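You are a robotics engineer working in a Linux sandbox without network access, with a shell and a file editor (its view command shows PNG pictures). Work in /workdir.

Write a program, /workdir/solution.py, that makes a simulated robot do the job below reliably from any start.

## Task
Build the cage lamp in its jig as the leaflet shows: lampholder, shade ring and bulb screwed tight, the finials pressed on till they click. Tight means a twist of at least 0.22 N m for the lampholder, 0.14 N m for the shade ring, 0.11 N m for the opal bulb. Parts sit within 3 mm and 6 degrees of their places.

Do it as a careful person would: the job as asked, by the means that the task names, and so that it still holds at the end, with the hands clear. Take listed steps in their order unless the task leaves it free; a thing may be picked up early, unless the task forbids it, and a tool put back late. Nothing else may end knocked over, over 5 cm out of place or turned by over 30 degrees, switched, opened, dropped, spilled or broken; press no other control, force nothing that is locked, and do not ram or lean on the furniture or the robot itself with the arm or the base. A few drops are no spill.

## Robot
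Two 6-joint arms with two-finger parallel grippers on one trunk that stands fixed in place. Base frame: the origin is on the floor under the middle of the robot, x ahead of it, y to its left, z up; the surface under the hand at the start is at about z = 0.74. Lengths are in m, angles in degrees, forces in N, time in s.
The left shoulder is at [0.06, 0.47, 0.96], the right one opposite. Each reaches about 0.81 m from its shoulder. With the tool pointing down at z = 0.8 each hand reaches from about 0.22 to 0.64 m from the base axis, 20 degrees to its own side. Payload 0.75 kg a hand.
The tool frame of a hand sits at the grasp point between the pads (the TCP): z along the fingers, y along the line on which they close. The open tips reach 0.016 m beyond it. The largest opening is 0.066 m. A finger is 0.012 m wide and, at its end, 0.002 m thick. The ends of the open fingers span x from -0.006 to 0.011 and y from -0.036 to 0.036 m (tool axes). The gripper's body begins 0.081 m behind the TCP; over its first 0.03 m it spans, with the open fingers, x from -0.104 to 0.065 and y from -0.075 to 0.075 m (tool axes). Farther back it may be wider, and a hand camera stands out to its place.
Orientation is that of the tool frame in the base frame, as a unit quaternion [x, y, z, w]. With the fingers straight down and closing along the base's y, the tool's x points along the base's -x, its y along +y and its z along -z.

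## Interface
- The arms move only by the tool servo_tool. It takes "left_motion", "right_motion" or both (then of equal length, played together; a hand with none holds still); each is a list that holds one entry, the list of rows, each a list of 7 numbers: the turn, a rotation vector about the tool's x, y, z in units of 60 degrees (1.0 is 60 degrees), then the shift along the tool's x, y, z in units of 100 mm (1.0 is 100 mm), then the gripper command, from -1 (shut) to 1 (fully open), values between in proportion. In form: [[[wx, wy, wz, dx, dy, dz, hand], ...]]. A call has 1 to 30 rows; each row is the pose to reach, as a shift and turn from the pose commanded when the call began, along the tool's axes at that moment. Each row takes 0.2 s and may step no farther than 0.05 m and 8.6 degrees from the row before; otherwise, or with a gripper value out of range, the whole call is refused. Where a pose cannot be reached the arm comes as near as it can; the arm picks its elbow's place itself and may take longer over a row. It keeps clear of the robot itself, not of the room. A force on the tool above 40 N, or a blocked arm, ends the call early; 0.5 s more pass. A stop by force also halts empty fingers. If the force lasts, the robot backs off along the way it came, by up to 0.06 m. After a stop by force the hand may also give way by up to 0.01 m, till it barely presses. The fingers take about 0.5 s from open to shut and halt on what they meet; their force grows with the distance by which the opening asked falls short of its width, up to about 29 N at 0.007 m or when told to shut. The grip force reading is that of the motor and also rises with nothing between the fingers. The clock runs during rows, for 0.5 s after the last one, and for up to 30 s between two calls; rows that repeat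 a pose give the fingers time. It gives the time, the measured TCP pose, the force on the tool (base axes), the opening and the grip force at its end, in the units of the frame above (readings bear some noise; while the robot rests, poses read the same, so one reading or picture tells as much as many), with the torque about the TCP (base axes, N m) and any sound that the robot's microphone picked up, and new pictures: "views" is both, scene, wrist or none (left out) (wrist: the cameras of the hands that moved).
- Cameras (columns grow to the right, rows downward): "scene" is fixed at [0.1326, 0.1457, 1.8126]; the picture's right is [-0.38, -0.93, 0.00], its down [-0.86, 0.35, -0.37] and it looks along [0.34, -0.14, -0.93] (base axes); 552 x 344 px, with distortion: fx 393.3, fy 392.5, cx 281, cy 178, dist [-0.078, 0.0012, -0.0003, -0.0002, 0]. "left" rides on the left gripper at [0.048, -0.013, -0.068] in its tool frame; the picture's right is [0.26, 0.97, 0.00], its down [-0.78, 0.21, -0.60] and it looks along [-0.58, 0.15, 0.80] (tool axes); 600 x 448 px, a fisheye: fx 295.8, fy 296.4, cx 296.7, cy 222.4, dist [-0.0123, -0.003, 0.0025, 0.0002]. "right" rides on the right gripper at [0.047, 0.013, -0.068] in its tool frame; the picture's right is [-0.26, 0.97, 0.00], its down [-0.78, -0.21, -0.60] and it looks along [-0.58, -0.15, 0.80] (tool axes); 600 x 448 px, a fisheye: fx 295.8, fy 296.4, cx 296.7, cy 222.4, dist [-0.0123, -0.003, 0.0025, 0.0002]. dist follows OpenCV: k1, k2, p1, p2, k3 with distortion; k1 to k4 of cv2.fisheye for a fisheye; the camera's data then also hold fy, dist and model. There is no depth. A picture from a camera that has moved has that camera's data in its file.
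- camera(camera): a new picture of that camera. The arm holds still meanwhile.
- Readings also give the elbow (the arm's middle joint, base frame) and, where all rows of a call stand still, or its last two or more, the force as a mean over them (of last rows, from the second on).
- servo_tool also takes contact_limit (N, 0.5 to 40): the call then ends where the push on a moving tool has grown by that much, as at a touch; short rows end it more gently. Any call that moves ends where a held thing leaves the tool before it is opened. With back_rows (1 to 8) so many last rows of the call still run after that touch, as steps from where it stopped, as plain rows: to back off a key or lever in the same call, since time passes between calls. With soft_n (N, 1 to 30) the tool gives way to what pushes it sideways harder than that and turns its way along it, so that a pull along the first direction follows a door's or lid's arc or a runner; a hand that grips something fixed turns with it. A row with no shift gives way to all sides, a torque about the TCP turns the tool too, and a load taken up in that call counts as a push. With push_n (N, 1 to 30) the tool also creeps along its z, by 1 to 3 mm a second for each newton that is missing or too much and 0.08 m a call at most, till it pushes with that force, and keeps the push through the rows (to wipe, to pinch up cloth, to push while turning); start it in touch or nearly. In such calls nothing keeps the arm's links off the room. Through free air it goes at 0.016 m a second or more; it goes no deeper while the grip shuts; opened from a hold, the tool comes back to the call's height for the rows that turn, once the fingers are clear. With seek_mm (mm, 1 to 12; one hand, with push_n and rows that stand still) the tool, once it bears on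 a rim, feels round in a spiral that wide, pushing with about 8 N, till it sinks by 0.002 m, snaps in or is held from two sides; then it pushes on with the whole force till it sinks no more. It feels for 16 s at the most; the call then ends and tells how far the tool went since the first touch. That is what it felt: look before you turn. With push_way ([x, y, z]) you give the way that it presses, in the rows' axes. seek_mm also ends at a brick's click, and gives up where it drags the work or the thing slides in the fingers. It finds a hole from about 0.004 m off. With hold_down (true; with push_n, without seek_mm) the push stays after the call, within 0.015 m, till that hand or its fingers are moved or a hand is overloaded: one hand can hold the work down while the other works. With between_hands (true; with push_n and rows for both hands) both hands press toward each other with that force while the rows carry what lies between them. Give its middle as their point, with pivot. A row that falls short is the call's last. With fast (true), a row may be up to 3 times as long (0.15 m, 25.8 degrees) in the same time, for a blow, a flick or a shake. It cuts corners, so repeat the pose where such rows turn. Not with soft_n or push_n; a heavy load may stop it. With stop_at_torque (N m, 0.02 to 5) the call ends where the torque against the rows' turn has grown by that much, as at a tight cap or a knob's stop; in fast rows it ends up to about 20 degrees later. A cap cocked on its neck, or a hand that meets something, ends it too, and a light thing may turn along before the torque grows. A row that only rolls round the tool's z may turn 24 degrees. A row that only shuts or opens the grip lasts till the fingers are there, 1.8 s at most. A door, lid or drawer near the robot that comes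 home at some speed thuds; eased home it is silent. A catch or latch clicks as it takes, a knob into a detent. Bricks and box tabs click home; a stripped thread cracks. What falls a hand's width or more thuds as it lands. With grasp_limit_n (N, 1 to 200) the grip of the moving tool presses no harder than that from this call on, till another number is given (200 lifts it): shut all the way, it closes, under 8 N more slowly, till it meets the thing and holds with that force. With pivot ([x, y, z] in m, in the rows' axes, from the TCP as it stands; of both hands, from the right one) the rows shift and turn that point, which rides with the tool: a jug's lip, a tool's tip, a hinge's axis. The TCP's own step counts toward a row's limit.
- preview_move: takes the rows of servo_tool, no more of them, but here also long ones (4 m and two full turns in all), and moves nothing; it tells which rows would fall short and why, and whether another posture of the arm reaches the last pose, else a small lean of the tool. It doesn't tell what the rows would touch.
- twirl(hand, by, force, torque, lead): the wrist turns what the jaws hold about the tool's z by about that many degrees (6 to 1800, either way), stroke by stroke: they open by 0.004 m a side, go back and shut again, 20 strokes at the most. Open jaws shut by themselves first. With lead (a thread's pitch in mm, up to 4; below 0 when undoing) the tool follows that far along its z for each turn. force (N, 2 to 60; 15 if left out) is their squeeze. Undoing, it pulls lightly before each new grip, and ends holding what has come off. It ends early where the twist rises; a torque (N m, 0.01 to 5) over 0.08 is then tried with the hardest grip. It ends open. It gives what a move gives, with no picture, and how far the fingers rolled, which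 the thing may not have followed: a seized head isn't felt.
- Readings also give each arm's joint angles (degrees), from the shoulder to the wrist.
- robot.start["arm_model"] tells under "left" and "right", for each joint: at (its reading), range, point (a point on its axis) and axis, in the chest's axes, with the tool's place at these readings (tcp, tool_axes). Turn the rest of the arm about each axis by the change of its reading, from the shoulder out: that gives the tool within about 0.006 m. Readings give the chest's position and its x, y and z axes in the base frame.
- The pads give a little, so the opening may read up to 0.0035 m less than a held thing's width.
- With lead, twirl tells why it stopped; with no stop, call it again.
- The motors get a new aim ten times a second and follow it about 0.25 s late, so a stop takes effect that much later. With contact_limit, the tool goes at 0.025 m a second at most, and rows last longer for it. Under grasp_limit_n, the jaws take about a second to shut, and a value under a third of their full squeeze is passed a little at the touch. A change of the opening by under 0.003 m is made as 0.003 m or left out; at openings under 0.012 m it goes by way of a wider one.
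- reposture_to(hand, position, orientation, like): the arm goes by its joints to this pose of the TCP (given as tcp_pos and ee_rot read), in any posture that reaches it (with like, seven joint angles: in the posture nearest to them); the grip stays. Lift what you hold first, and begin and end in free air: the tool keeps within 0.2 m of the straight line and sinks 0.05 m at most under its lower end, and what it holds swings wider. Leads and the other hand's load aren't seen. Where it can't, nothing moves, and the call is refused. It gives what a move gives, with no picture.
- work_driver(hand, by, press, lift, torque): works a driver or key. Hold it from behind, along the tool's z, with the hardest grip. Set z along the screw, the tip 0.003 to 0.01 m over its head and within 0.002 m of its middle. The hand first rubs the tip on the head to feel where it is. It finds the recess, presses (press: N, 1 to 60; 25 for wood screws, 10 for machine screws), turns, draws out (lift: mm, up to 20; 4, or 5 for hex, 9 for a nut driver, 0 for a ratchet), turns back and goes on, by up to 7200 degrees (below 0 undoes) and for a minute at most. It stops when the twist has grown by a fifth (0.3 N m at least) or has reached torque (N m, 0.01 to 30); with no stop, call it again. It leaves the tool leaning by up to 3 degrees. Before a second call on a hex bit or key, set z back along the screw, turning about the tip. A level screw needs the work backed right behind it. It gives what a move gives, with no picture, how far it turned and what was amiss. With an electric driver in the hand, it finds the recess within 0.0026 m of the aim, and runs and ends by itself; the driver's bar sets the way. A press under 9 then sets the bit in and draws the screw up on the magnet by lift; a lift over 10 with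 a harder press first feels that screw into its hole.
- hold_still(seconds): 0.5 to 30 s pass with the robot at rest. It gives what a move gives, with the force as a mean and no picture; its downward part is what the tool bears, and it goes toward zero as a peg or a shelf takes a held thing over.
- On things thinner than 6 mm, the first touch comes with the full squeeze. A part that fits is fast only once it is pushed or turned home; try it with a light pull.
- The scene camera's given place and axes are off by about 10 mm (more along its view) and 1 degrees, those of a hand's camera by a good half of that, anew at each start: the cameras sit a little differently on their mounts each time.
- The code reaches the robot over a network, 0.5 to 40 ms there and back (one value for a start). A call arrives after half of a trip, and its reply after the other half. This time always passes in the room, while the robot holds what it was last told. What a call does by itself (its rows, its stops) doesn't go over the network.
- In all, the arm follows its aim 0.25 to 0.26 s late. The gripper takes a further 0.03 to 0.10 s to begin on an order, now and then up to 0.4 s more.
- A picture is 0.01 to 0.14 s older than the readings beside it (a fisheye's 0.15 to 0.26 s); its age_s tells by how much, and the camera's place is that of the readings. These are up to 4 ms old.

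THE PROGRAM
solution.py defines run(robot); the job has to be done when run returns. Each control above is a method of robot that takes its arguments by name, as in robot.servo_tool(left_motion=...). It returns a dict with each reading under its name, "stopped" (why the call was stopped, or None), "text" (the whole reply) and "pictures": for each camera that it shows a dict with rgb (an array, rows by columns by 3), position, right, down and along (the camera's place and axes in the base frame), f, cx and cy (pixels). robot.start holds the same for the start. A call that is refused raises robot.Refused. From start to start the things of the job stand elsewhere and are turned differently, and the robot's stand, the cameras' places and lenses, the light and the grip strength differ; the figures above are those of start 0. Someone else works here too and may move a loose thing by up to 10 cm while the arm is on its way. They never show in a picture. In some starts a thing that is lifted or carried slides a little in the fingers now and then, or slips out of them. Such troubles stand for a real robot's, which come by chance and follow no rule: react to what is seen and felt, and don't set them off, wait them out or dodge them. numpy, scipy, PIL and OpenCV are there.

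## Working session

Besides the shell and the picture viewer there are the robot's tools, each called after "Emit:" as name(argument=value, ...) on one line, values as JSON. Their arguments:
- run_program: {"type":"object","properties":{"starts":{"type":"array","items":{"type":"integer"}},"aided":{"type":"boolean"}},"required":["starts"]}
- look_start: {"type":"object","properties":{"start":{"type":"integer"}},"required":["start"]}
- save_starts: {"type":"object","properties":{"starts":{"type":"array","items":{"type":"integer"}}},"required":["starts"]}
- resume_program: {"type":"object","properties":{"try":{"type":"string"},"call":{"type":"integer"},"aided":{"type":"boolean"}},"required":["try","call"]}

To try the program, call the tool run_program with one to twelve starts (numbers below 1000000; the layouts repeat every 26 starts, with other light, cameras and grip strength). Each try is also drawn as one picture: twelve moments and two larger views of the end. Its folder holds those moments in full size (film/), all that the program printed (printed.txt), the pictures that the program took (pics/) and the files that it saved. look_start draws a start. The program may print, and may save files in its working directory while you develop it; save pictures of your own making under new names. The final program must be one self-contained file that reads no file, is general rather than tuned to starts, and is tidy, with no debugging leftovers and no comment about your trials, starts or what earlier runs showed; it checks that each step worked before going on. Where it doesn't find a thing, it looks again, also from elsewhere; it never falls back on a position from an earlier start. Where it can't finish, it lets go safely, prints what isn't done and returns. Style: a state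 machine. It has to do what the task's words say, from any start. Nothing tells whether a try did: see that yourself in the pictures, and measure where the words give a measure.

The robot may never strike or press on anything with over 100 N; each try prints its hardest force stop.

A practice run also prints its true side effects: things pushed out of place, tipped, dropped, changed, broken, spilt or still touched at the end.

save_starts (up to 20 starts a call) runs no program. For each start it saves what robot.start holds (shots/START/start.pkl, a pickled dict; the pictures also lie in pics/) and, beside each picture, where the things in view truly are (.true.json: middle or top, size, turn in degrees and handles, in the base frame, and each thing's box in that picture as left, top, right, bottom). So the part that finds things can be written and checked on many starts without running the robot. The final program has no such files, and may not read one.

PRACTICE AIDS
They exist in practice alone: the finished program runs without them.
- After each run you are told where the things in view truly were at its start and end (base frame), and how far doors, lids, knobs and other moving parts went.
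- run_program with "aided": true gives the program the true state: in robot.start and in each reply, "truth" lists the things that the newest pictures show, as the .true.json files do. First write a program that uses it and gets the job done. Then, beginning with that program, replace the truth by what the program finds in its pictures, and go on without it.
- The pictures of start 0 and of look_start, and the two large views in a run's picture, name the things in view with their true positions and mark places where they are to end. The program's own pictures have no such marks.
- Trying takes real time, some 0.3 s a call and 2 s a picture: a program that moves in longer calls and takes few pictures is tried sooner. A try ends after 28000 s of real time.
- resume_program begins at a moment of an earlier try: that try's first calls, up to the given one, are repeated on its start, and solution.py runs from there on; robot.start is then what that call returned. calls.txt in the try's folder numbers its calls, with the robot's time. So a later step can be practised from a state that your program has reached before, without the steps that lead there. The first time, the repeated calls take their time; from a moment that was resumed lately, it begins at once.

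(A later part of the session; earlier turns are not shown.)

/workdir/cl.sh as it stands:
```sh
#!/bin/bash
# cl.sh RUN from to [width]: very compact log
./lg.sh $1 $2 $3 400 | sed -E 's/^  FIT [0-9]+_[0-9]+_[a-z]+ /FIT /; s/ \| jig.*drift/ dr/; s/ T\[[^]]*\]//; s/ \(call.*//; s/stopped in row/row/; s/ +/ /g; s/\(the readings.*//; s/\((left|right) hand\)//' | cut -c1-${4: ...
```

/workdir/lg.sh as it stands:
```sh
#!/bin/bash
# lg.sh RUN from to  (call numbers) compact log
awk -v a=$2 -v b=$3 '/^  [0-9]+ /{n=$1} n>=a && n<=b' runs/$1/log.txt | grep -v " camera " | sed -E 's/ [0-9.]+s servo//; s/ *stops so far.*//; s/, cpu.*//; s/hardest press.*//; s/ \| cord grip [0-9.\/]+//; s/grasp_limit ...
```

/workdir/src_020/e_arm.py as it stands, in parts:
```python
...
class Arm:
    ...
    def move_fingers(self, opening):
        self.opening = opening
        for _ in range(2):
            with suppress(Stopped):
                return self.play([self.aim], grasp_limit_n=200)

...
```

Emit:
run_program(starts=[76,32,34,49])

```text
start 76: the program ran to its end; ended at 289 s after 94 calls; force stops 0; side effects: none; picture: runs/020_start76/film.png
truly, at the start (base frame, m): cord grip middle [0.525, -0.245, 0.793], turned -90.0 degrees; lamp collar middle [0.517, -0.186, 0.748], turned 90.0 degrees; slotted hub middle [0.28, -0.009, 0.76], turned 31.0 degrees; brass sleeve middle [0.522, -0.104, 0.765], turned -23.0 degrees; cage rib middle [0.473, 0.365, 0.847], turned 0.0 degrees; cage rib middle [0.473, 0.315, 0.847], turned 0.0 degrees; cage rib middle [0.473, 0.265, 0.847], turned 0.0 degrees; cage rib middle [0.473, 0.215, 0.847], turned 0.0 degrees; cage rib middle [0.473, 0.165, 0.847], turned 0.0 degrees; cage rib middle [0.473, 0.115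, 0.847], turned 0.0 degrees; cage hoop middle [0.388, -0.306, 0.75], turned -90.0 degrees; lampholder middle [0.534, -0.294, 0.792], turned -93.0 degrees; shade ring middle [0.525, -0.375, 0.77], turned -90.0 degrees; opal bulb middle [0.577, -0.484, 0.762], turned -164.0 degrees; brass finial middle [0.562, 0.329, 0.748], turned -110.0 degrees; brass finial middle [0.33, 0.109, 0.748], turned -10.0 degrees
truly, at the end (base frame, m): cord grip middle [0.484, 0.076, 0.75], turned -99.0 degrees; lamp collar middle [0.517, -0.186, 0.748], turned 90.0 degrees; slotted hub middle [0.28, -0.009, 0.76], turned 31.0 degrees; brass sleeve middle [0.522, -0.104, 0.765], turned -23.0 degrees; cage rib middle [0.473, 0.365, 0.847], turned 0.0 degrees; cage rib middle [0.473, 0.315, 0.847], turned 0.0 degrees; cage rib middle [0.473, 0.265, 0.847], turned 0.0 degrees; cage rib middle [0.473, 0.215, 0.847], turned 0.0 degrees; cage rib middle [0.473, 0.165, 0.847], turned 0.0 degrees; cage rib middle [0.473, 0.115, 0.847], turned 0.0 degrees; cage hoop middle [0.388, -0.306, 0.75], turned -90.0 degrees; lampholder middle [0.534, -0.294, 0.792], turned -93.0 degrees; shade ring middle [0.525, -0.375, 0.77], turned -90.0 degrees; opal bulb middle [0.577, -0.484, 0.762], turned -164.0 degrees; brass finial middle [0.562, 0.329, 0.748], turned -110.0 degrees; brass finial middle [0.33, 0.109, 0.748], turned -10.0 degrees
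align: the cord grip has slid in the fingers
insert: the right arm lost the cord grip
choose: no way was found to carry the cord grip
choose: no way was found to carry the cord grip
choose: no way was found to carry the cord grip
choose: no way was found to carry the cord grip
choose: no way was found to carry the cord grip
choose: no way was found to carry the cord grip
Not fitted: 1 x cord grip, 1 x collar, 1 x hub, 1 x lampholder, 1 x sleeve, 1 x shade ring, 1 x bulb, 6 x rib, 1 x hoop, 6 x finial
ended at call 94 time 288 fitted 0

start 32: the program ran to its end; ended at 1835 s after 800 calls; force stops 1, the hardest at 40 N; side effects: none; picture: runs/020_start32/film.png
truly, at the start (base frame, m): cord grip middle [0.575, -0.345, 0.793], turned -90.0 degrees; lamp collar middle [0.398, 0.053, 0.748], turned -169.0 degrees; slotted hub middle [0.67, -0.049, 0.76], turned 100.0 degrees; brass sleeve middle [0.369, -0.355, 0.765], turned 20.0 degrees; cage rib middle [0.523, 0.265, 0.847], turned 0.0 degrees; cage rib middle [0.523, 0.215, 0.847], turned 0.0 degrees; cage rib middle [0.523, 0.165, 0.847], turned 0.0 degrees; cage rib middle [0.523, 0.115, 0.847], turned 0.0 degrees; cage rib middle [0.523, 0.065, 0.847], turned 0.0 degrees; cage rib middle [0.523, 0.015, 0.847], turned 0.0 degrees; cage hoop middle [0.428, -0.501, 0.754], turned -89.0 degrees; lampholder middle [0.569, -0.398, 0.792], turned -97.0 degrees; shade ring middle [0.575, -0.475, 0.77], turned -90.0 degrees; opal bulb middle [0.544, -0.264, 0.762], turned 157.0 degrees; brass finial middle [0.275, -0.13, 0.748], turned -150.0 degrees; brass finial middle [0.4, -0.14, 0.748], turned 98.0 degrees
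truly, at the end (base frame, m): slotted hub middle [0.47, -0.15, 0.818], turned 149.0 degrees; brass sleeve middle [0.47, -0.15, 0.849], turned 65.0 degrees; cage rib middle [0.531, -0.116, 0.905], turned 29.0 degrees; cage rib middle [0.471, -0.08, 0.905], turned 89.0 degrees; cage rib middle [0.408, -0.183, 0.906], turned -151.0 degrees; cage rib middle [0.41, -0.114, 0.905], turned 149.0 degrees; cage rib middle [0.468, -0.22, 0.905], turned -91.0 degrees; cage rib middle [0.53, -0.186, 0.905], turned -31.0 degrees; cage hoop middle [0.469, -0.149, 0.996], turned -91.0 degrees; lampholder middle [0.47, -0.15, 0.866], turned -90.0 degrees; shade ring middle [0.47, -0.15, 0.88], turned 176.0 degrees; opal bulb middle [0.47, -0.151, 0.92], turned -63.0 degrees; brass finial middle [0.471, -0.071, 1.007], turned -94.0 degrees; brass finial middle [0.467, -0.229, 1.007], turned 118.0 degrees; brass finial middle [0.538, -0.19, 1.007], turned 114.0 degrees; brass finial middle [0.402, -0.109, 1.007], turned -164.0 degrees
grasp: the right arm stopped in row 5 (right hand): the force on the tool passed its limit at 40 N (the readings are from after the stop); the commanded pose is now the measured one
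insert: the hub did not go all the way down
grasp: the fingers missed the rib
align: the rib has slid in the fingers
align: the rib has slid in the fingers
The lamp is built.
ended at call 800 time 1834 fitted 20

start 34: the program ran to its end; ended at 2215 s after 972 calls; force stops 0; side effects: none; picture: runs/020_start34/film.png
truly, at the start (base frame, m): cord grip middle [0.525, -0.145, 0.793], turned -90.0 degrees; lamp collar middle [0.431, 0.135, 0.748], turned -33.0 degrees; slotted hub middle [0.364, -0.105, 0.76], turned -23.0 degrees; brass sleeve middle [0.603, -0.194, 0.765], turned 162.0 degrees; cage rib middle [0.473, 0.465, 0.847], turned 0.0 degrees; cage rib middle [0.473, 0.415, 0.847], turned 0.0 degrees; cage rib middle [0.473, 0.365, 0.847], turned 0.0 degrees; cage rib middle [0.473, 0.315, 0.847], turned 0.0 degrees; cage rib middle [0.473, 0.265, 0.847], turned 0.0 degrees; cage rib middle [0.473, 0.215, 0.847], turned 0.0 degrees; cage hoop middle [0.345, -0.306, 0.754], turned -89.0 degrees; lampholder middle [0.533, -0.195, 0.792], turned -96.0 degrees; shade ring middle [0.525, -0.275, 0.77], turned -90.0 degrees; opal bulb middle [0.59, -0.01, 0.762], turned 69.0 degrees; brass finial middle [0.261, 0.12, 0.748], turned -28.0 degrees; brass finial middle [0.296, 0.379, 0.748], turned 139.0 degrees
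truly, at the end (base frame, m): cord grip middle [0.42, 0.05, 0.801], turned 30.0 degrees; slotted hub middle [0.42, 0.05, 0.818], turned 29.0 degrees; brass sleeve middle [0.421, 0.05, 0.849], turned -154.0 degrees; cage rib middle [0.36, 0.085, 0.905], turned 149.0 degrees; cage rib middle [0.36, 0.016, 0.905], turned -151.0 degrees; cage rib middle [0.419, -0.021, 0.905], turned -91.0 degrees; cage rib middle [0.48, 0.014, 0.905], turned -31.0 degrees; cage rib middle [0.421, 0.12, 0.905], turned 89.0 degrees; cage rib middle [0.481, 0.084, 0.905], turned 29.0 degrees; cage hoop middle [0.42, 0.051, 0.996], turned 29.0 degrees; lampholder middle [0.42, 0.05, 0.866], turned -30.0 degrees; shade ring middle [0.42, 0.05, 0.88], turned -180.0 degrees; opal bulb middle [0.42, 0.049, 0.92], turned -93.0 degrees; brass finial middle [0.419, -0.03, 1.007], turned 15.0 degrees; brass finial middle [0.421, 0.129, 1.007], turned 3.0 degrees; brass finial middle [0.353, 0.013, 1.007], turned -13.0 degrees
fetch: the hub is not where it was
back_off: the rib did not go in
probe: the left arm fell short of a pose
fetch: no path was found for the left arm
fetch: no path was found for the left arm
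bring: the right arm lost the hoop
align: the hoop has slid in the fingers
The lamp is built.
ended at call 972 time 2215 fitted 20

start 49: the program ran to its end; ended at 2028 s after 861 calls; force stops 0; side effects: cl hoop on the floor; picture: runs/020_start49/film.png
truly, at the start (base frame, m): cord grip middle [0.575, -0.295, 0.793], turned -90.0 degrees; lamp collar middle [0.578, -0.161, 0.748], turned -3.0 degrees; slotted hub middle [0.428, -0.283, 0.76], turned -102.0 degrees; brass sleeve middle [0.383, -0.149, 0.765], turned -40.0 degrees; cage rib middle [0.523, 0.315, 0.847], turned 0.0 degrees; cage rib middle [0.523, 0.265, 0.847], turned 0.0 degrees; cage rib middle [0.523, 0.215, 0.847], turned 0.0 degrees; cage rib middle [0.523, 0.165, 0.847], turned 0.0 degrees; cage rib middle [0.523, 0.115, 0.847], turned 0.0 degrees; cage rib middle [0.523, 0.065, 0.847], turned 0.0 degrees; cage hoop middle [0.364, -0.454, 0.754], turned -92.0 degrees; lampholder middle [0.566, -0.351, 0.783], turned -148.0 degrees; shade ring middle [0.575, -0.425, 0.77], turned -90.0 degrees; opal bulb middle [0.616, -0.535, 0.762], turned 14.0 degrees; brass finial middle [0.337, 0.05, 0.748], turned -91.0 degrees; brass finial middle [0.289, 0.002, 0.748], turned -22.0 degrees
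truly, at the end (base frame, m): slotted hub middle [0.47, -0.1, 0.818], turned -34.0 degrees; brass sleeve middle [0.47, -0.1, 0.849], turned -1.0 degrees; cage rib middle [0.533, -0.07, 0.905], turned 26.0 degrees; cage rib middle [0.475, -0.03, 0.905], turned 86.0 degrees; cage rib middle [0.407, -0.13, 0.905], turned -154.0 degrees; cage rib middle [0.412, -0.061, 0.905], turned 146.0 degrees; cage rib middle [0.465, -0.17, 0.905], turned -94.0 degrees; cage rib middle [0.529, -0.138, 0.905], turned -34.0 degrees; cage hoop middle [0.158, -0.377, 0.002], turned 161.0 degrees; lampholder middle [0.47, -0.1, 0.866], turned -124.0 degrees; shade ring middle [0.47, -0.1, 0.88], turned -122.0 degrees; opal bulb middle [0.471, -0.1, 0.92], turned 7.0 degrees; brass finial middle [0.337, 0.05, 0.748], turned -91.0 degrees; brass finial middle [0.289, 0.002, 0.748], turned -22.0 degrees; brass finial middle [0.609, 0.292, 0.748], turned -28.0 degrees; brass finial middle [0.282, 0.06, 0.748], turned 169.0 degrees
fetch: the finial is not where it was
align: the lampholder is not seen in the hand
align: the lampholder has slid in the fingers
align: the lampholder is not seen in the hand
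align: the lampholder has slid in the fingers
grasp: the fingers missed the shade ring
grasp: the fingers missed the shade ring
bring: the right arm lost the hoop
bring: the right arm lost the hoop
bring: the right arm lost the hoop
search_table: no hoop was found
search_table: no hoop was found
search_table: no hoop was found
search_table: no hoop was found
search_table: no hoop was found
Not fitted: 1 x hoop, 6 x finial
ended at call 861 time 2028 fitted 13
```

```bash
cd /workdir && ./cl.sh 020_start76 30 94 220
```

```text
 31 l23 w65.9 F[3 -3 1] 33 l17 w65.9 F[3 -4 1] 35 l15 w65.9 F[4 -4 2] FIT 16 racks 0.74/1654 d[0.4 -0.3 0.0][0.0 0.0 -0.1] drift [-0.3 0.2 0.2 -0.2 -0.1 0.0 0.1 -0.1 0.0 -0.1 -0.1 0.3 -0.2 1.0 0.3 0.2 -0.5 0.2 0.2 -0.8 -0.3 -0.0 -0.6 0.2 -0.1 -0.3 0.2 0.1 0.1 -1.0 -0.3 -0.1 0.1 -0.1 0.4 0. STOCK jig[415 -54 756] racks[403 -41 752] leaflet[697 -225 873] rib[468 112 846] rib[469 162 846] rib[469 212 846] rib[469 262 846] rib[469 312 846] rib[469 362 846] cord grip[520 -248 793] hub[275 -12 760] collar[512 - TIDY
PLAN finial right cost 0.4 lean 12>12
FETCH finial 37 l21 w65.9 F[-2 1 -2] 38 r29 hold[-0.1 1.5 -47.2][-0.2 0.2 -0.0] w33.1 F[0 1 -2] FIT 1 finial 0.76/62 d[-0.9 -1.0 0.0][0.0 0.0 0.0] drift [-0.2 -0.3 -0.1] GRASP finial 40 r8 hold[0.9 -0.1 1.5][0.1 0.3 -0.2] w33.1 F[1 2 -2] 41 r1 hold[0.9 -0.2 1.4][0.1 0.3 -0.2] w14.0 F[1 2 0] 42 r7 seat[108.9 150.0 32.9][-0.1 -0.3 -29.8] w14.0 F[5 6 -1] BRING finial 43 r23 seat[0.5 -1.5 13.6][0.1 -0.2 -0.0] w14.0 F[-3 -4 -1] SET_DOWN finial 44 r8 seat[1.1 1.5 -0.2][0.4 -0.3 -0.1] w14.0 F[-3 -4 2] 45 r1 hold[0.8 -0.1 1.4][0.0 0.3 0.0] w32.8 F[-1 -1 1] 46 r8 hold[1.2 -1.0 -49.5][0.2 0.4 0.2] w32.8 F[1 -0 -1] TIDY finial
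PLAN finial right cost 0.1 lean 12>12
FETCH finial 47 r15 hold[0.7 -0.2 -48.2][-0.1 0.4 0.1] w32.8 F[-1 -2 -2] FIT 1 finial 0.77/62 d[-0.5 0.4 0.0][0.0 0.0 0.0] drift [-0.1 0.1 -0.0] GRASP finial 49 r9 hold[-1.5 1.3 -0.3][-0.0 -0.0 0.1] w32.8 F[1 2 -2] 50 r4 hold[-0.0 0.8 0.7][0.1 -0.2 0.3] w32.8 F[-1 -1 -1] 51 r1 hold[-0.2 0.7 0.7][0.1 -0.2 0.3] w14.0 F[-0 -1 1] 52 r7 seat[56.7 -179.2 35.7][0.1 -0.3 -0.1] w14.0 F[4 4 -1] BRING finial 53 r18 seat[-0.4 1.1 15.6][-0.1 -0.1 -0.0] w14.0 F[-6 -9 -0] SET_DOWN finial 54 r7 seat[-0.0 -0.0 -0.1][0.0 -0.1 0.1] w14.0 F[-1 -2 1] 55 r1 hold[-0.7 0.1 0.9][-0.0 -0.4 0.1] w33.1 F[-2 -4 0] 56 r8 hold[0.4 0.3 -49.3][0.0 -0.1 0.1] w33.1 F[-5 -7 -1] TIDY finial CHOOSE finial
PLAN cord grip right cost 0.4 lean 23>24
FETCH cord grip 57 r21 hold[0.3 -0.4 -48.6][-0.2 -0.2 0.0] w33.1 F[2 2 -1] FIT 1 cord grip 0.54/96 d[0.3 0.6 -0.2][1.6 -0.9 -1.2] drift [-0.1 -0.2 -0.3] GRASP cord grip 59 r9 hold[-1.4 1.5 2.2][-0.4 -0.2 -0.2] w33.1 F[-4 -3 -2] 60 r4 hold[-0.5 -0.6 -1.9][0.2 -0.4 0.1] w33.1 F[0 0 -1] 61 r1 hold[-0.4 -0.6 -1.9][0.1 -0.3 0.1] w13.3 F[6 4 -1] 62 r7 seat[104.3 -193.1 24.5][0.2 3.0 -179.4] w13.3 F[9 6 -2] BRING cord grip 63 r21 seat[32.3 -35.2 83.3][-1.1 -32.1 80.6] w13.3 F[-6 -6 -0] 64 r20 seat[8.2 -2.4 40.6][0.6 -0.7 -0.5] w13.3 F[1 -0 3]
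ALIGN cord grip 66 l25 w65.9 F[-3 4 -3] FIT 2 cord grip 0.35/253 d[1.2 0.9 2.2][-1.4 -0.1 -0.7] dr [-0.6 0.1 -0.5 0.1 0.9 0.3] FIT 2 cord grip 0.56/294 d[0.3 -0.4 0.7][-0.1 0.2 -0.3] dr [-0.5 0.2 -0.6 -0.1 1.0 0.5]
SETBACK the cord grip has slid in the fingers
RECOVER cord grip REPLAN cord grip BRING cord grip 68 l25 w65.9 F[-3 1 -3] 69 r16 seat[-14.5 12.9 63.8][3.9 17.6 -62.3] w13.3 F[1 0 2] 70 r16 seat[-3.3 -2.9 27.1][-0.7 0.5 0.1] w13.3 F[-3 -4 -4]
ALIGN cord grip 72 l22 w65.9 F[-0 1 -1] FIT 2 cord grip 0.65/249 d[-0.2 0.0 1.0][0.3 0.3 0.9] dr [-1.7 -0.8 -0.7 1.6 1.2 0.4] GAUGED seat[-2.9 -2.0 29.2][-0.3 0.8 1.0] doubt [-0.08 0.26] INSERT cord grip 74 r4 seat[-1.1 -0.2 29.4][-0.1 0.3 0.0] w13.3 F[-6 -6 -2] 75 r4 seat[-1.3 -0.2 29.4][-0.1 0.3 0.0] w13.3 F[2 2 -1] 76 r4 seat[-0.7 -0.6 28.8][-0.2 0.2 0.0] w13.3 F[-0 -0 -2] 77 r4 seat[-1.0 -1.1 28.7][-0.2 0.2 0.0] w13.3 F[2 4 -2] 78 r7 seat[1.8 2.5 20.5][0.5 -0.3 -0.0] w13.3 F[1 1 3] 79 r22 seat[1.0 -0.9 13.9][-0.9 3.6 -0.2] w0.0 F[1 0 1] row 22 : the held thing left the tool; 80 230.8s repos r seat[0.5 -1.4 14.0][-0.9 3.7 -0.0] w0.0 F[-3 -3 -3]
SETBACK the right arm lost the cord grip
RECOVER cord grip 81 r1 hold[-0.1 0.6 1.0][0.4 -0.0 1.0] w31.0 F[-3 -3 -1] 82 r7 hold[-1.1 2.5 -49.3][0.2 -0.2 0.9] w31.0 F[-1 -0 -1] SEARCH cord grip 83 l11 w65.9 F[0 -0 -0] 85 r22 hold[65.4 6.6 21.9][6.0 -9.6 13.8] w65.9 F[-1 -2 -2] FIT 2 cord grip 0.18/267 d[0.5 1.1 0.2][0.8 -1.2 -3.6] dr [1.2 -0.3 -0.4 0.3 -0.1 -0.2] FIT 2 cord grip 0.25/338 d[-0.6 0.2 0.5][1.4 0.4 0.2] dr [0.4 0.2 0.6 0.3 -0.1 -0.3] 87 r11 w65.9 F[-0 -1 -4] 89 r24 w65.9 F[-6 -6 -4] 91 r11 w65.9 F[4 2 0] TIDY CHOOSE
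SETBACK no way was found to carry the cord grip
RECOVER CHOOSE
SETBACK no way was found to carry the cord grip
RECOVER CHOOSE
SETBACK no way was found to carry the cord grip
RECOVER CHOOSE
SETBACK no way was found to carry the cord grip
RECOVER CHOOSE
SETBACK no way was found to carry the cord grip
RECOVER CHOOSE
SETBACK no way was found to carry the cord grip
RECOVER CHOOSE FINISH 93 l26 w65.9 F[-2 -0 -1] 94 r27 w65.9 F[-0 -0 -1] 
```

View /workdir/runs/020_start76/film.png

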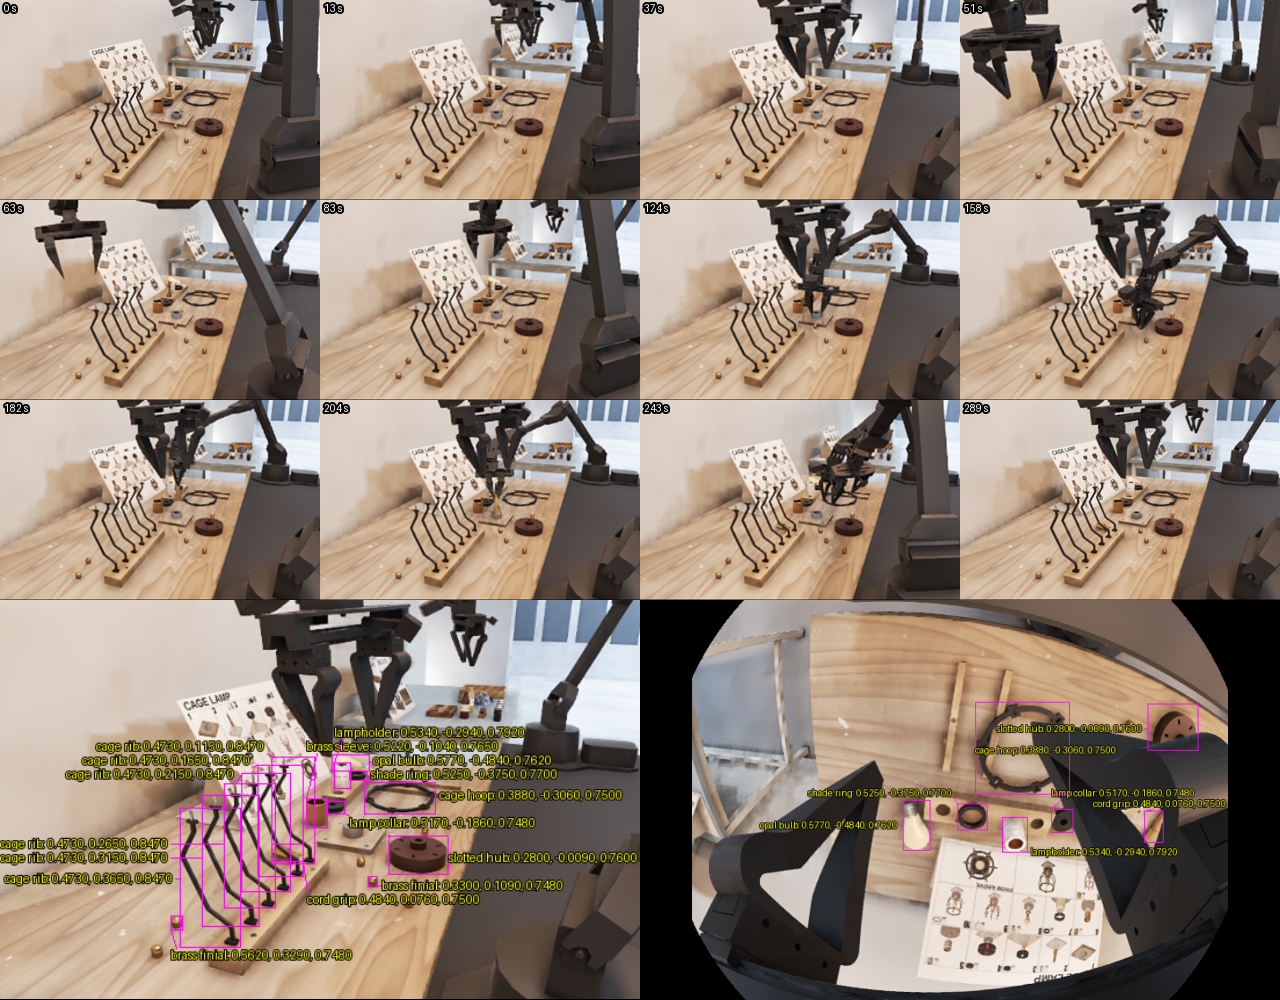

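```bash
cd /workdir && grep -n "hoop" runs/020_start49/log.txt | grep -E "^[0-9]+:(FETCH|SEARCH|BRING)|PLAN|SETBACK" | head -30; a=$(grep -m1 "^FETCH hoop" runs/020_start49/log.txt | sed -E 's/.*call ([0-9]+).*/\1/'); ./cl.sh 020_start49 $a $((a+62)) 200
```

```text
1000:  PLAN hoop right cost 0.3 lean 6>11
1001:FETCH hoop (call 650, 1606s, cpu 222) wall 09:40:49
1009:BRING hoop (call 657, 1621s, cpu 222) wall 09:41:09
1012:  SETBACK the right arm lost the hoop
1016:SEARCH hoop (call 661, 1631s, cpu 223) wall 09:41:29
1025:  PLAN hoop right cost 3.1 lean 2>0
1026:FETCH hoop (call 666, 1641s, cpu 226) wall 09:41:49
1034:BRING hoop (call 672, 1655s, cpu 226) wall 09:42:08
1038:  SETBACK the right arm lost the hoop
1042:SEARCH hoop (call 677, 1669s, cpu 230) wall 09:42:34
1051:  PLAN hoop right cost 3.5 lean 0>0
1052:FETCH hoop (call 682, 1683s, cpu 232) wall 09:42:58
1061:BRING hoop (call 689, 1696s, cpu 233) wall 09:43:18
1064:  SETBACK the right arm lost the hoop
1068:SEARCH hoop (call 693, 1705s, cpu 233) wall 09:43:37
1110:  SETBACK no hoop was found
1146:  SETBACK no hoop was found
1182:  SETBACK no hoop was found
1218:  SETBACK no hoop was found
1254:  SETBACK no hoop was found
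 650 r8 hold[-1.0 0.4 -49.5][-0.3 1.8 -2.3] w22.2 F[-1 -0 -1] VERIFY rib FIT 2 rib 0.73/292 d[0.2 -0.3 -0.6][0.8 -0.6 -1.6] dr [0.1 1.0 1.4 0.1 0.7 2.1] CHOOSE rib
PLAN hoop right cost 0.3 lean 6>11
FETCH hoop 653 r30 hold[-0.3 1.2 -51.4][0.1 -0.0 0.5] w27.2 F[-1 -0 -2] FIT 1 hoop 0.70/170 d[2.3 -0.6 0.3][0.2 -0.1 -0.2] drift [0.6 -0.2 0.3] GRASP hoop 655 r11 hold[-0.3 1.4 -0.9][-0.1 0.1 -0.1] w27.2 F[-2 0 -1] 656 r1 hold[-0.5 1.2 -1.0][-0.1 -0.2 0.3] w9.8 F[2 -0 0] 657 r8 seat[-106.5 -356.1 -207.6][-6.1 -9.9 179.3] w10.1 F[-4 -2 -6] BRING hoop 658 r22 seat[-16.2 -241.7 55.7][-3.2 8.1 -75.1] w2.9 F[-8 -4 -7] 659 1627.6s repos r seat[-15.7 -241.9 56.0][-3.3 8.0 -75.1] w2.9 F[4 1 1]
SETBACK the right arm lost the hoop
RECOVER hoop 660 r1 hold[-0.4 -0.7 -0.9][0.1 -0.2 -0.0] w26.9 F[3 1 1] heard: thud 661 r9 hold[-1.5 -1.5 -49.8][0.3 -0.4 -0.0] w26.9 F[9 3 5] SEARCH hoop 662 r13 w65.9 F[-1 -1 -2] 664 r15 w65.9 F[-1 1 -0] 666 r9 w65.9 F[2 1 -1] TIDY CHOOSE
PLAN hoop right cost 3.1 lean 2>0
FETCH hoop 668 r30 hold[0.8 0.7 -50.1][0.0 -0.2 -0.3] w26.9 F[-1 -0 -2] FIT 1 hoop 0.56/109 d[0.7 2.1 0.5][1.7 0.8 0.7] drift [0.2 0.5 0.5] GRASP hoop 670 r10 hold[-0.4 -0.3 -1.0][0.2 -0.2 -0.1] w26.9 F[-2 -0 -3] 671 r1 hold[-0.5 -0.2 -1.1][-0.1 -0.1 0.2] w9.9 F[0 0 0] 672 r8 seat[-60.5 -129.9 -216.0][0.6 -1.0 41.5] w9.9 F[3 2 -3] BRING hoop 673 l24 w65.9 F[-2 -1 -1] 674 r19 seat[-74.3 -141.5 -177.5][2.7 3.3 44.9] w0.0 F[-0 0 0] row 5 : the held thing left the tool; 675 1666.3s repos r seat[-74.3 -141.5 -177.4][2.7 3.3 44.9] w0.0 F[-1 -0 -1]
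SETBACK the right arm lost the hoop
RECOVER hoop 676 r1 hold[-0.7 -0.1 -1.1][0.1 -0.1 -0.1] w27.0 F[-0 1 -0] 677 r8 hold[-0.6 0.1 -51.0][0.2 -0.0 -0.3] w27.0 F[-2 -1 -1] SEARCH hoop 678 r12 w65.9 F[2 1 -2] 680 r16 w65.9 F[-3 -1 -3] 682 r29 w65.9 F[-3 -4 -2] TIDY CHOOSE
PLAN hoop right cost 3.5 lean 0>0
FETCH hoop 684 r14 hold[-0.6 1.4 -50.3][-0.2 0.2 0.1] w27.0 F[1 1 -2] FIT 1 hoop 0.76/110 d[1.9 0.5 -0.3][0.0 -0.0 0.1] drift [0.5 0.1 -0.3] GRASP hoop 686 r11 hold[-0.1 2.7 -0.7][-0.5 -0.0 -0.0] w27.0 F[1 0 -3] 687 r4 hold[0.6 0.9 -0.5][-0.0 0.1 -0.0] w27.0 F[-1 -0 -2] 688 r1 hold[-0.2 0.6 -0.5][-0.0 0.1 0.1] w9.8 F[-2 -2 -0] 689 r9 seat[-69.3 -138.0 -217.9][0.0 0.0 -21.7] w9.8 F[1 0 -5] BRING hoop 690 r19 seat[-115.6 -165.0 33.2][-8.9 5.0 -16.0] w0.0 F[-1 -0 1] row 18 : the held thing left the tool; 691 1701.8s repos r seat[-115.5 -165.0 33.1][-8.9 5.0 -16.0] w0.0 F[3 2 2]
SETBACK the right arm lost the hoop
RECOVER hoop 692 r1 hold[-0.2 0.0 -0.5][0.0 0.1 0.0] w27.0 F[4 2 1] 693 r9 hold[0.9 0.1 -50.7][0.1 -0.0 0.2] w27.0 F[1 1 -1] SEARCH hoop 694 r13 w65.9 F[0 0 -1] 696 r20 w65.9 F[2 2 -2] 698 r13 w65.9 F[-2 -0 -2] TIDY CHOOSE SEARCH_TABLE 700 r24 w65.9 F[-2 -1 -1] 702 r13 w65.9 F[-0 -2 -3] 704 r19 w65.9 F[-6 -6 -5] 706 r14 w65.9 F[-3 -2 -3] 708 r13 w65.9 F[2 2 2] 710 r12 w65.9 F[1 1 1] 712 r18 w65.9 F[9 -3 4] 
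```

```bash
cd /workdir && a=$(grep -m1 "^FETCH hoop" runs/020_start34/log.txt | sed -E 's/.*call ([0-9]+).*/\1/'); ./cl.sh 020_start34 $a $((a+62)) 200
```

```text
 724 r9 hold[2.9 -4.6 -48.7][0.8 0.1 0.2] w22.1 F[2 2 -1] VERIFY rib FIT 2 rib 0.75/354 d[0.3 -0.5 -0.2][0.5 -1.2 1.7] dr [-0.5 -0.5 -0.4 1.2 -0.3 0.2] CHOOSE rib
PLAN hoop right cost 1.5 lean 24>23
FETCH hoop 727 r30 hold[-1.4 0.1 -50.7][0.4 0.3 0.2] w26.9 F[3 2 -1] FIT 1 hoop 0.68/151 d[1.4 0.5 -0.1][0.3 -0.1 -0.3] drift [0.3 0.1 -0.1] GRASP hoop 729 r9 hold[-1.2 -1.4 -1.3][0.2 0.4 -0.2] w26.9 F[-4 -4 -1] 730 r4 hold[-0.7 -0.4 -0.8][0.3 0.2 -0.1] w26.9 F[4 3 -3] 731 r1 hold[-0.9 -0.3 -0.8][0.2 0.3 0.1] w9.9 F[3 2 0] 732 r7 seat[-77.7 -352.8 -205.9][-0.3 0.6 -178.7] w9.7 F[5 4 -3] BRING hoop 733 r24 seat[-35.3 -318.2 -139.9][-9.4 13.4 -140.1] w0.0 F[-5 -3 0] row 11 : the held thing left the tool; 734 1717.9s repos r seat[-37.0 -317.4 -140.8][-9.5 13.5 -140.0] w0.0 F[6 6 -0]
SETBACK the right arm lost the hoop
RECOVER hoop 735 r1 hold[-0.2 -0.0 -0.9][-0.0 0.3 -0.3] w26.9 F[7 4 -2] 736 r7 hold[2.4 -1.7 -51.1][-0.2 0.6 -0.7] w26.9 F[3 2 -2] SEARCH hoop 737 r15 w66.0 F[0 2 -2] 739 r15 w66.0 F[-2 0 -2] 741 r11 w66.0 F[1 0 1] TIDY CHOOSE
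PLAN hoop right cost 1.2 lean 24>23
FETCH hoop 743 r25 hold[3.3 1.7 -51.6][-0.3 0.2 -0.2] w26.9 F[2 3 -1] FIT 1 hoop 0.70/150 d[0.1 0.9 -0.2][-0.0 0.3 -0.2] drift [0.0 0.2 -0.2] GRASP hoop 745 r12 hold[5.3 1.1 -0.8][-0.3 0.2 -0.4] w26.9 F[-1 -0 -3] 746 r4 hold[5.0 0.9 -0.8][-0.3 0.2 -0.8] w26.9 F[-1 -2 -1] 747 r4 hold[3.9 1.0 -0.2][0.0 0.3 -0.6] w26.9 F[-1 -2 -1] 748 r4 hold[2.3 2.9 -0.4][-0.5 0.0 -0.2] w26.9 F[1 0 -2] 749 r1 hold[2.5 2.3 -0.3][-0.4 0.1 -0.6] w9.7 F[2 3 0] 750 r9 seat[-46.0 -316.7 -207.5][0.7 0.4 -92.4] w9.4 F[4 6 -3] BRING hoop 751 r19 seat[32.5 -175.2 85.6][-10.3 -15.3 -36.6] w9.4 F[2 2 -8] 752 r19 seat[-1.6 0.0 22.9][-0.4 0.2 0.1] w9.2 F[-7 -10 -7]
ALIGN hoop 754 l16 w65.5 F[0 -2 -6] 755 l15 w65.5 F[-2 3 -3] FIT 2 hoop 0.60/214 d[-0.5 -5.8 -3.7][-4.0 3.6 -5.1] dr [-0.1 -0.3 -0.3 0.1 -0.6 -0.5] FIT 2 hoop 0.67/211 d[-0.1 0.4 0.1][0.3 -0.6 -0.5] dr [-0.2 -0.4 -0.1 0.1 -0.5 -0.4] GAUGED seat[-2.8 -5.3 19.5][-4.5 3.6 -7.3] doubt [-0.07 0.28] PROBE hoop 757 r12 seat[-0.0 -0.1 16.4][-0.4 0.4 -0.5] w9.2 F[5 7 0] 758 r4 seat[0.1 0.1 18.5][-0.4 0.2 -0.3] w9.2 F[-2 -5 -5] 759 r4 seat[-0.3 2.1 21.9][-0.2 -0.1 -0.1] w9.2 F[6 8 2] 760 r4 seat[-2.2 1.6 20.6][-0.3 -0.2 0.4] w9.2 F[2 2 -2] 761 r9 seat[-3.4 3.5 15.6][1.1 -0.4 0.5] w9.2 F[5 8 6] BACK_OFF hoop 762 r6 seat[-6.3 3.7 22.7][0.9 0.1 0.5] w9.2 F[3 4 0]
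ALIGN hoop FIT 2 hoop 0.60/221 d[1.3 -1.1 -3.7][-0.7 2.0 1.1] dr [0.2 0.7 -1.0 0.7 -0.6 -0.2] FIT 2 hoop 0.68/222 d[0.1 -2.0 0.3][0.2 -0.5 0.3] dr [0.1 0.7 -1.1 0.7 -0.4 -0.1]
SETBACK the hoop has slid in the fingers
RECOVER hoop 765 r6 seat[-9.1 6.9 24.6][0.1 3.4 -1.4] w9.2 F[7 8 2] REPLAN hoop BRING hoop 766 r8 seat[-4.3 4.3 19.8][-0.3 0.3 0.6] w9.2 F[1 2 -3]
ALIGN hoop FIT 2 hoop 0.69/233 d[0.1 -1.8 -1.7][0.4 1.2 0.4] dr [-0.0 -0.4 -0.4 0.5 -0.4 -0.0] GAUGED seat[-4.8 2.4 18.0][0.2 1.3 1.2] doubt [-0.08 0.25] PROBE hoop 769 r4 seat[-3.1 1.9 20.5][-0.0 0.1 0.0] w9.2 F[5 9 -0] 770 r4 seat[-3.1 0.4 19.8][-0.4 0.4 0.1] w9.2 F[1 2 -2] 771 r4 seat[-2.5 1.5 22.9][-0.1 0.2 0.2] w9.2 F[6 9 2] 772 r4 seat[-2.3 1.6 23.2][0.1 0.2 -0.1] w9.2 F[6 8 2] 773 r10 seat[-2.7 3.0 13.8][0.5 -0.7 0.4] w9.2 F[-3 -4 -1] BACK_OFF hoop 774 r6 seat[-5.4 4.3 24.1][0.5 -0.3 0.4] w9.2 F[1 2 -2]
ALIGN hoop FIT 2 hoop 0.71/233 d[-0.0 -0.3 0.9][-1.5 -0.5 -0.2] dr [-0.1 0.1 -0.5 0.8 -0.4 -0.2] GAUGED seat[-5.2 4.3 25.1][-1.1 -0.7 0.4] doubt [-0.07 0.26] PROBE hoop 777 r5 seat[-2.9 1.2 21.1][-0.1 0.2 0.2] w9.2 F[4 5 -1] 778 r4 seat[-3.4 0.8 20.9][0.1 0.5 0.0] w9.2 F[-1 -1 -4] 779 r4 seat[-1.1 1.5 25.6][0.2 -0.2 -0.3] w9.2 F[4 4 0] 780 r4 seat[-2.5 0.5 21.9][-0.1 0.2 -0.1] w9.2 F[-2 -1 -5] 781 r10 seat[-1.6 1.3 9.1][0.1 -0.3 0.7] w9.0 F[0 0 -3] LOWER hoop 782 r5 seat[-0.8 0.5 3.4][0.1 -0.4 0.4] w9.0 F[-1 -2 -3] 783 r4 seat[-1.5 1.0 1.1][0.1 -0.4 0.3] w9.0 F[-1 -2 -2] FIT 2 hoop 0.68/217 d[0.6 -1.3 0.0][0.6 -0.3 -0.7] dr [0.4 -0.2 0.4 -1.1 -0.5 0.9] GAUGED seat[-0.2 -0.1 1.1][0.7 -0.6 -0.3] doubt [-0.12 0.20] RELEASE hoop 786 r1 hold[-2.9 1.1 1.1][0.0 -0.5 -1.0] w26.9 F[2 2 -0] 
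```

```bash
cd /workdir && for r in runs/01[789]_* runs/020_*; do echo $r; awk '/^GRASP hoop/{f=1} /^(ALIGN|RECOVER|FETCH)/{f=0} f' $r/log.txt | grep -E "servo" | grep -vE "w(2|6)[0-9]\." | sed -E 's/grasp_limit_n=200//; s/ +/ /g' | cut -c1-150 ; done; grep -A12 "def hoop" src/c_shapes.py
```

```text
runs/017_start0
 297 652.3s servo r1 hold[-1.1 -0.8 0.2][-0.2 -0.1 0.3] w9.8 F[2 -0 0] T[0.08 0.09 -0.03] 
 298 654.5s servo r8 seat[-29.6 -348.2 -206.4][0.3 -0.2 -119.1] w9.8 F[2 1 -3] T[0.11 0.03 -0.12] 
 300 665.5s servo r19 seat[18.1 -183.8 36.3][-3.1 2.6 -56.3] w9.8 F[-11 -8 -8] T[0.22 -0.16 -0.01] 
 301 669.6s servo r18 seat[-0.7 0.2 23.8][-0.1 0.3 0.1] w9.8 F[-8 -9 -7] T[0.27 -0.14 -0.04] 
runs/017_start14
 337 771.4s servo r1 hold[-0.3 1.3 -0.4][-0.1 -0.2 0.3] w9.9 F[2 2 -0] T[-0.06 0.15 -0.09] stops so far: 1, the hardest at 40 N
 338 773.7s servo r9 seat[-74.4 -346.0 -206.7][1.1 0.5 -121.4] w9.6 F[5 3 -3] T[0.01 0.03 -0.14] stops so far: 1, the hardest at 40 N
 340 788.4s servo r20 seat[31.6 -164.7 45.1][4.6 6.5 -46.7] w9.6 F[2 2 -7] T[0.20 -0.10 -0.05] stops so far: 1, the hardest at 40 N
 341 792.9s servo r19 seat[1.3 -2.5 23.4][-0.4 0.2 -0.6] w9.6 F[-1 -1 -2] T[0.07 0.06 -0.04] stops so far: 1, the hardest at 40 N
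runs/017_start15
runs/017_start17
 283 628.6s servo r1 hold[-1.0 0.5 -1.0][-0.1 -0.4 -0.2] w8.6 F[4 1 0] T[0.09 0.28 0.06] 
 284 631.0s servo r8 seat[-64.7 -383.8 -207.4][-0.3 0.1 56.4] w8.6 F[1 1 -2] T[-0.13 0.00 -0.01] 
 285 640.2s servo r18 seat[30.6 -114.2 96.7][16.4 6.8 12.1] w8.6 F[2 1 -7] T[-0.14 -0.05 -0.15] 
 286 644.2s servo r17 seat[-0.9 -1.8 22.0][-0.7 0.4 -0.1] w8.6 F[2 2 0] T[-0.25 0.17 0.07] 
runs/018_start35
 602 1394.8s servo r1 hold[-1.3 1.0 -0.3][-0.2 -0.2 0.4] w9.8 F[4 2 -0] T[-0.20 0.29 -0.04] 
 603 1396.9s servo r8 seat[-50.6 -344.6 -207.1][0.5 0.2 -118.4] w9.8 F[2 0 -4] T[0.25 -0.19 -0.05] 
 604 1402.4s servo r19 seat[50.6 -134.7 57.3][16.2 -2.1 -49.3] w9.8 F[-11 -5 -6] T[0.10 -0.11 -0.06] 
 605 1406.7s servo r19 seat[-0.4 -0.0 23.9][-0.3 0.3 -0.3] w9.8 F[-3 -4 -4] T[0.03 0.09 0.00] 
runs/018_start40
 580 1342.8s servo r1 hold[-0.0 0.8 0.4][-0.1 0.2 0.2] w9.7 F[3 1 -0] T[-0.18 0.13 -0.14] 
 581 1345.2s servo r9 seat[-77.9 -347.0 -206.4][0.9 0.8 -122.6] w9.7 F[3 2 -2] T[-0.01 0.02 -0.17] 
 583 1355.5s servo r20 seat[-88.5 -128.4 69.4][6.6 14.3 -54.9] w10.1 F[1 2 -7] T[0.21 -0.09 -0.02] 
 584 1360.0s servo r20 seat[-2.9 -1.8 24.2][-0.2 0.5 -0.2] w9.7 F[-7 -8 -6] T[0.21 0.08 -0.07] 
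runs/018_start46
 563 1371.5s servo r1 hold[-1.6 -0.5 -1.0][0.1 -0.2 -0.6] w9.6 F[0 0 -0] T[-0.02 -0.03 0.08] 
 564 1373.9s servo r9 seat[-102.8 -319.9 -209.0][-6.6 -0.3 60.1] w9.6 F[-4 -1 -4] T[-0.08 -0.36 0.08] 
 565 1379.5s servo r18 seat[11.8 -174.0 78.3][-9.8 -13.7 18.4] w9.5 F[2 1 -6] T[0.10 -0.06 0.04] 
 566 1383.7s servo r18 seat[-1.0 0.9 23.8][-0.2 0.2 0.3] w9.4 F[-4 -4 -4] T[0.13 -0.02 0.02] 
runs/018_start47
 1037 1849.1s servo r1 hold[-0.5 0.4 0.7][-0.1 -0.1 -0.0] w11.9 F[1 -0 -0] T[-0.06 -0.02 0.00] stops so far: 1, the hardest at 40 N
 1038 1851.3s servo r7 seat[-35.3 -357.6 -205.6][-0.6 0.1 58.3] w8.6 F[-2 0 -4] T[-0.15 -0.19 -0.08] stops so far: 1, the hardest at 40 N
 1039 1858.7s servo r17 seat[-11.0 -119.8 176.2][21.3 2.0 15.5] w8.6 F[2 1 -6] T[-0.12 -0.07 -0.22] stops so far: 1, the hardest at 40 N
 1040 1862.5s servo r16 seat[2.1 -2.0 23.0][-0.3 0.3 -0.4] w8.6 F[-3 -2 -5] T[0.07 -0.18 -0.17] stops so far: 1, the hardest at 40 N
runs/019_start42
 1078 1644.0s servo r1 hold[-0.0 0.3 0.6][0.1 -0.1 0.7] w9.7 F[0 0 0] T[0.04 0.22 -0.03] 
 1079 1646.1s servo r8 seat[-51.2 -381.6 -206.6][-0.3 0.2 64.9] w9.7 F[-2 -0 -4] T[-0.07 -0.35 -0.03] 
 1080 1651.7s servo r20 seat[52.8 -103.0 85.0][20.5 -0.8 16.9] w9.7 F[2 1 -6] T[-0.11 -0.22 -0.09] 
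 1081 1656.2s servo r20 seat[0.3 -0.4 23.3][-0.2 -0.0 -0.1] w9.7 F[-3 -3 -5] T[0.04 -0.12 -0.01] 
runs/019_start50
runs/019_start51
 623 1483.6s servo r1 hold[-0.3 1.2 -0.6][-0.3 -0.1 0.3] w8.4 F[4 0 -0] T[0.06 0.16 -0.02] 
 624 1485.8s servo r8 seat[-66.0 -378.7 -206.6][0.1 0.5 61.1] w8.4 F[-3 -1 -3] T[-0.16 0.18 0.00] 
 626 1496.3s servo r20 seat[77.1 -171.8 57.1][-11.4 -9.2 33.3] w8.4 F[-12 -6 -8] T[-0.27 0.24 0.03] 
 627 1500.7s servo r19 seat[-1.2 0.2 19.7][-0.5 0.7 -0.2] w8.4 F[3 5 -2] T[0.04 -0.04 -0.08] 
runs/019_start58
 763 1411.2s servo r1 hold[-1.2 -1.0 -0.6][0.2 -0.2 -0.5] w9.6 F[-1 2 -0] T[-0.24 -0.24 0.03] stops so far: 1, the hardest at 40 N
 764 1413.3s servo r8 seat[-37.9 -354.3 -205.6][0.1 -0.3 5.0] w9.6 F[-1 1 -2] T[-0.22 -0.12 0.00] stops so far: 1, the hardest at 40 N
 765 1418.3s servo r17 seat[-24.4 -157.1 47.8][0.9 6.6 18.6] w9.6 F[-9 -2 -6] T[0.03 -0.37 0.02] stops so far: 1, the hardest at 40 N
 766 1422.1s servo r16 seat[-1.2 -1.9 23.5][-0.3 0.5 -0.1] w9.6 F[-8 -4 -7] T[-0.11 -0.32 0.00] stops so far: 1, the hardest at 40 N
runs/020_start32
 625 1444.5s servo r1 hold[-1.0 0.9 -1.1][0.0 -0.2 -0.4] w9.6 F[0 0 2] T[-0.17 -0.16 0.05] stops so far: 1, the hardest at 40 N
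 626 1446.6s servo r8 seat[-37.1 -351.2 -204.8][-0.3 -0.1 1.1] w9.6 F[1 0 -3] T[-0.13 0.21 0.02] stops so far: 1, the hardest at 40 N
 627 1451.0s servo r16 seat[63.8 -146.2 52.5][-3.6 -13.8 1.9] w9.6 F[2 0 -7] T[-0.01 -0.14 0.09] stops so far: 1, the hardest at 40 N
 628 1454.5s servo r15 seat[-0.4 0.2 23.8][-0.3 0.2 0.1] w9.6 F[5 4 1] T[-0.27 0.29 -0.04] stops so far: 1, the hardest at 40 N
runs/020_start34
 731 1711.7s servo r1 hold[-0.9 -0.3 -0.8][0.2 0.3 0.1] w9.9 F[3 2 0] T[0.01 0.07 -0.06] 
 732 1713.6s servo r7 seat[-77.7 -352.8 -205.9][-0.3 0.6 -178.7] w9.7 F[5 4 -3] T[-0.08 0.07 -0.11] 
 733 1717.2s servo r24 seat[-35.3 -318.2 -139.9][-9.4 13.4 -140.1] w0.0 F[-5 -3 0] T[0.20 -0.15 0.01] stopped in row 11 (right hand): the held thing l
 749 1747.6s servo r1 hold[2.5 2.3 -0.3][-0.4 0.1 -0.6] w9.7 F[2 3 0] T[-0.17 0.01 -0.02] 
 750 1749.9s servo r9 seat[-46.0 -316.7 -207.5][0.7 0.4 -92.4] w9.4 F[4 6 -3] T[-0.07 0.14 -0.20] 
 751 1757.5s servo r19 seat[32.5 -175.2 85.6][-10.3 -15.3 -36.6] w9.4 F[2 2 -8] T[0.27 -0.08 0.05] 
 752 1761.9s servo r19 seat[-1.6 0.0 22.9][-0.4 0.2 0.1] w9.2 F[-7 -10 -7] T[0.13 -0.13 -0.07] 
runs/020_start49
 656 1618.5s servo r1 hold[-0.5 1.2 -1.0][-0.1 -0.2 0.3] w9.8 F[2 -0 0] T[0.10 0.17 -0.17] 
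 657 1620.6s servo r8 seat[-106.5 -356.1 -207.6][-6.1 -9.9 179.3] w10.1 F[-4 -2 -6] T[0.08 -0.35 -0.05] 
 658 1626.8s servo r22 seat[-16.2 -241.7 55.7][-3.2 8.1 -75.1] w2.9 F[-8 -4 -7] T[0.00 -0.20 -0.05] 
 671 1652.9s servo r1 hold[-0.5 -0.2 -1.1][-0.1 -0.1 0.2] w9.9 F[0 0 0] T[-0.01 -0.13 0.07] 
 672 1655.0s servo r8 seat[-60.5 -129.9 -216.0][0.6 -1.0 41.5] w9.9 F[3 2 -3] T[-0.17 -0.01 0.08] 
 674 1665.6s servo r19 seat[-74.3 -141.5 -177.5][2.7 3.3 44.9] w0.0 F[-0 0 0] T[-0.12 0.16 0.04] stopped in row 5 (right hand): the held thing left th
 688 1693.7s servo r1 hold[-0.2 0.6 -0.5][-0.0 0.1 0.1] w9.8 F[-2 -2 -0] T[-0.02 -0.01 -0.03] 
 689 1696.0s servo r9 seat[-69.3 -138.0 -217.9][0.0 0.0 -21.7] w9.8 F[1 0 -5] T[-0.10 -0.03 0.01] 
 690 1701.0s servo r19 seat[-115.6 -165.0 33.2][-8.9 5.0 -16.0] w0.0 F[-1 -0 1] T[-0.09 0.00 -0.01] stopped in row 18 (right hand): the held thing lef
runs/020_start76
```

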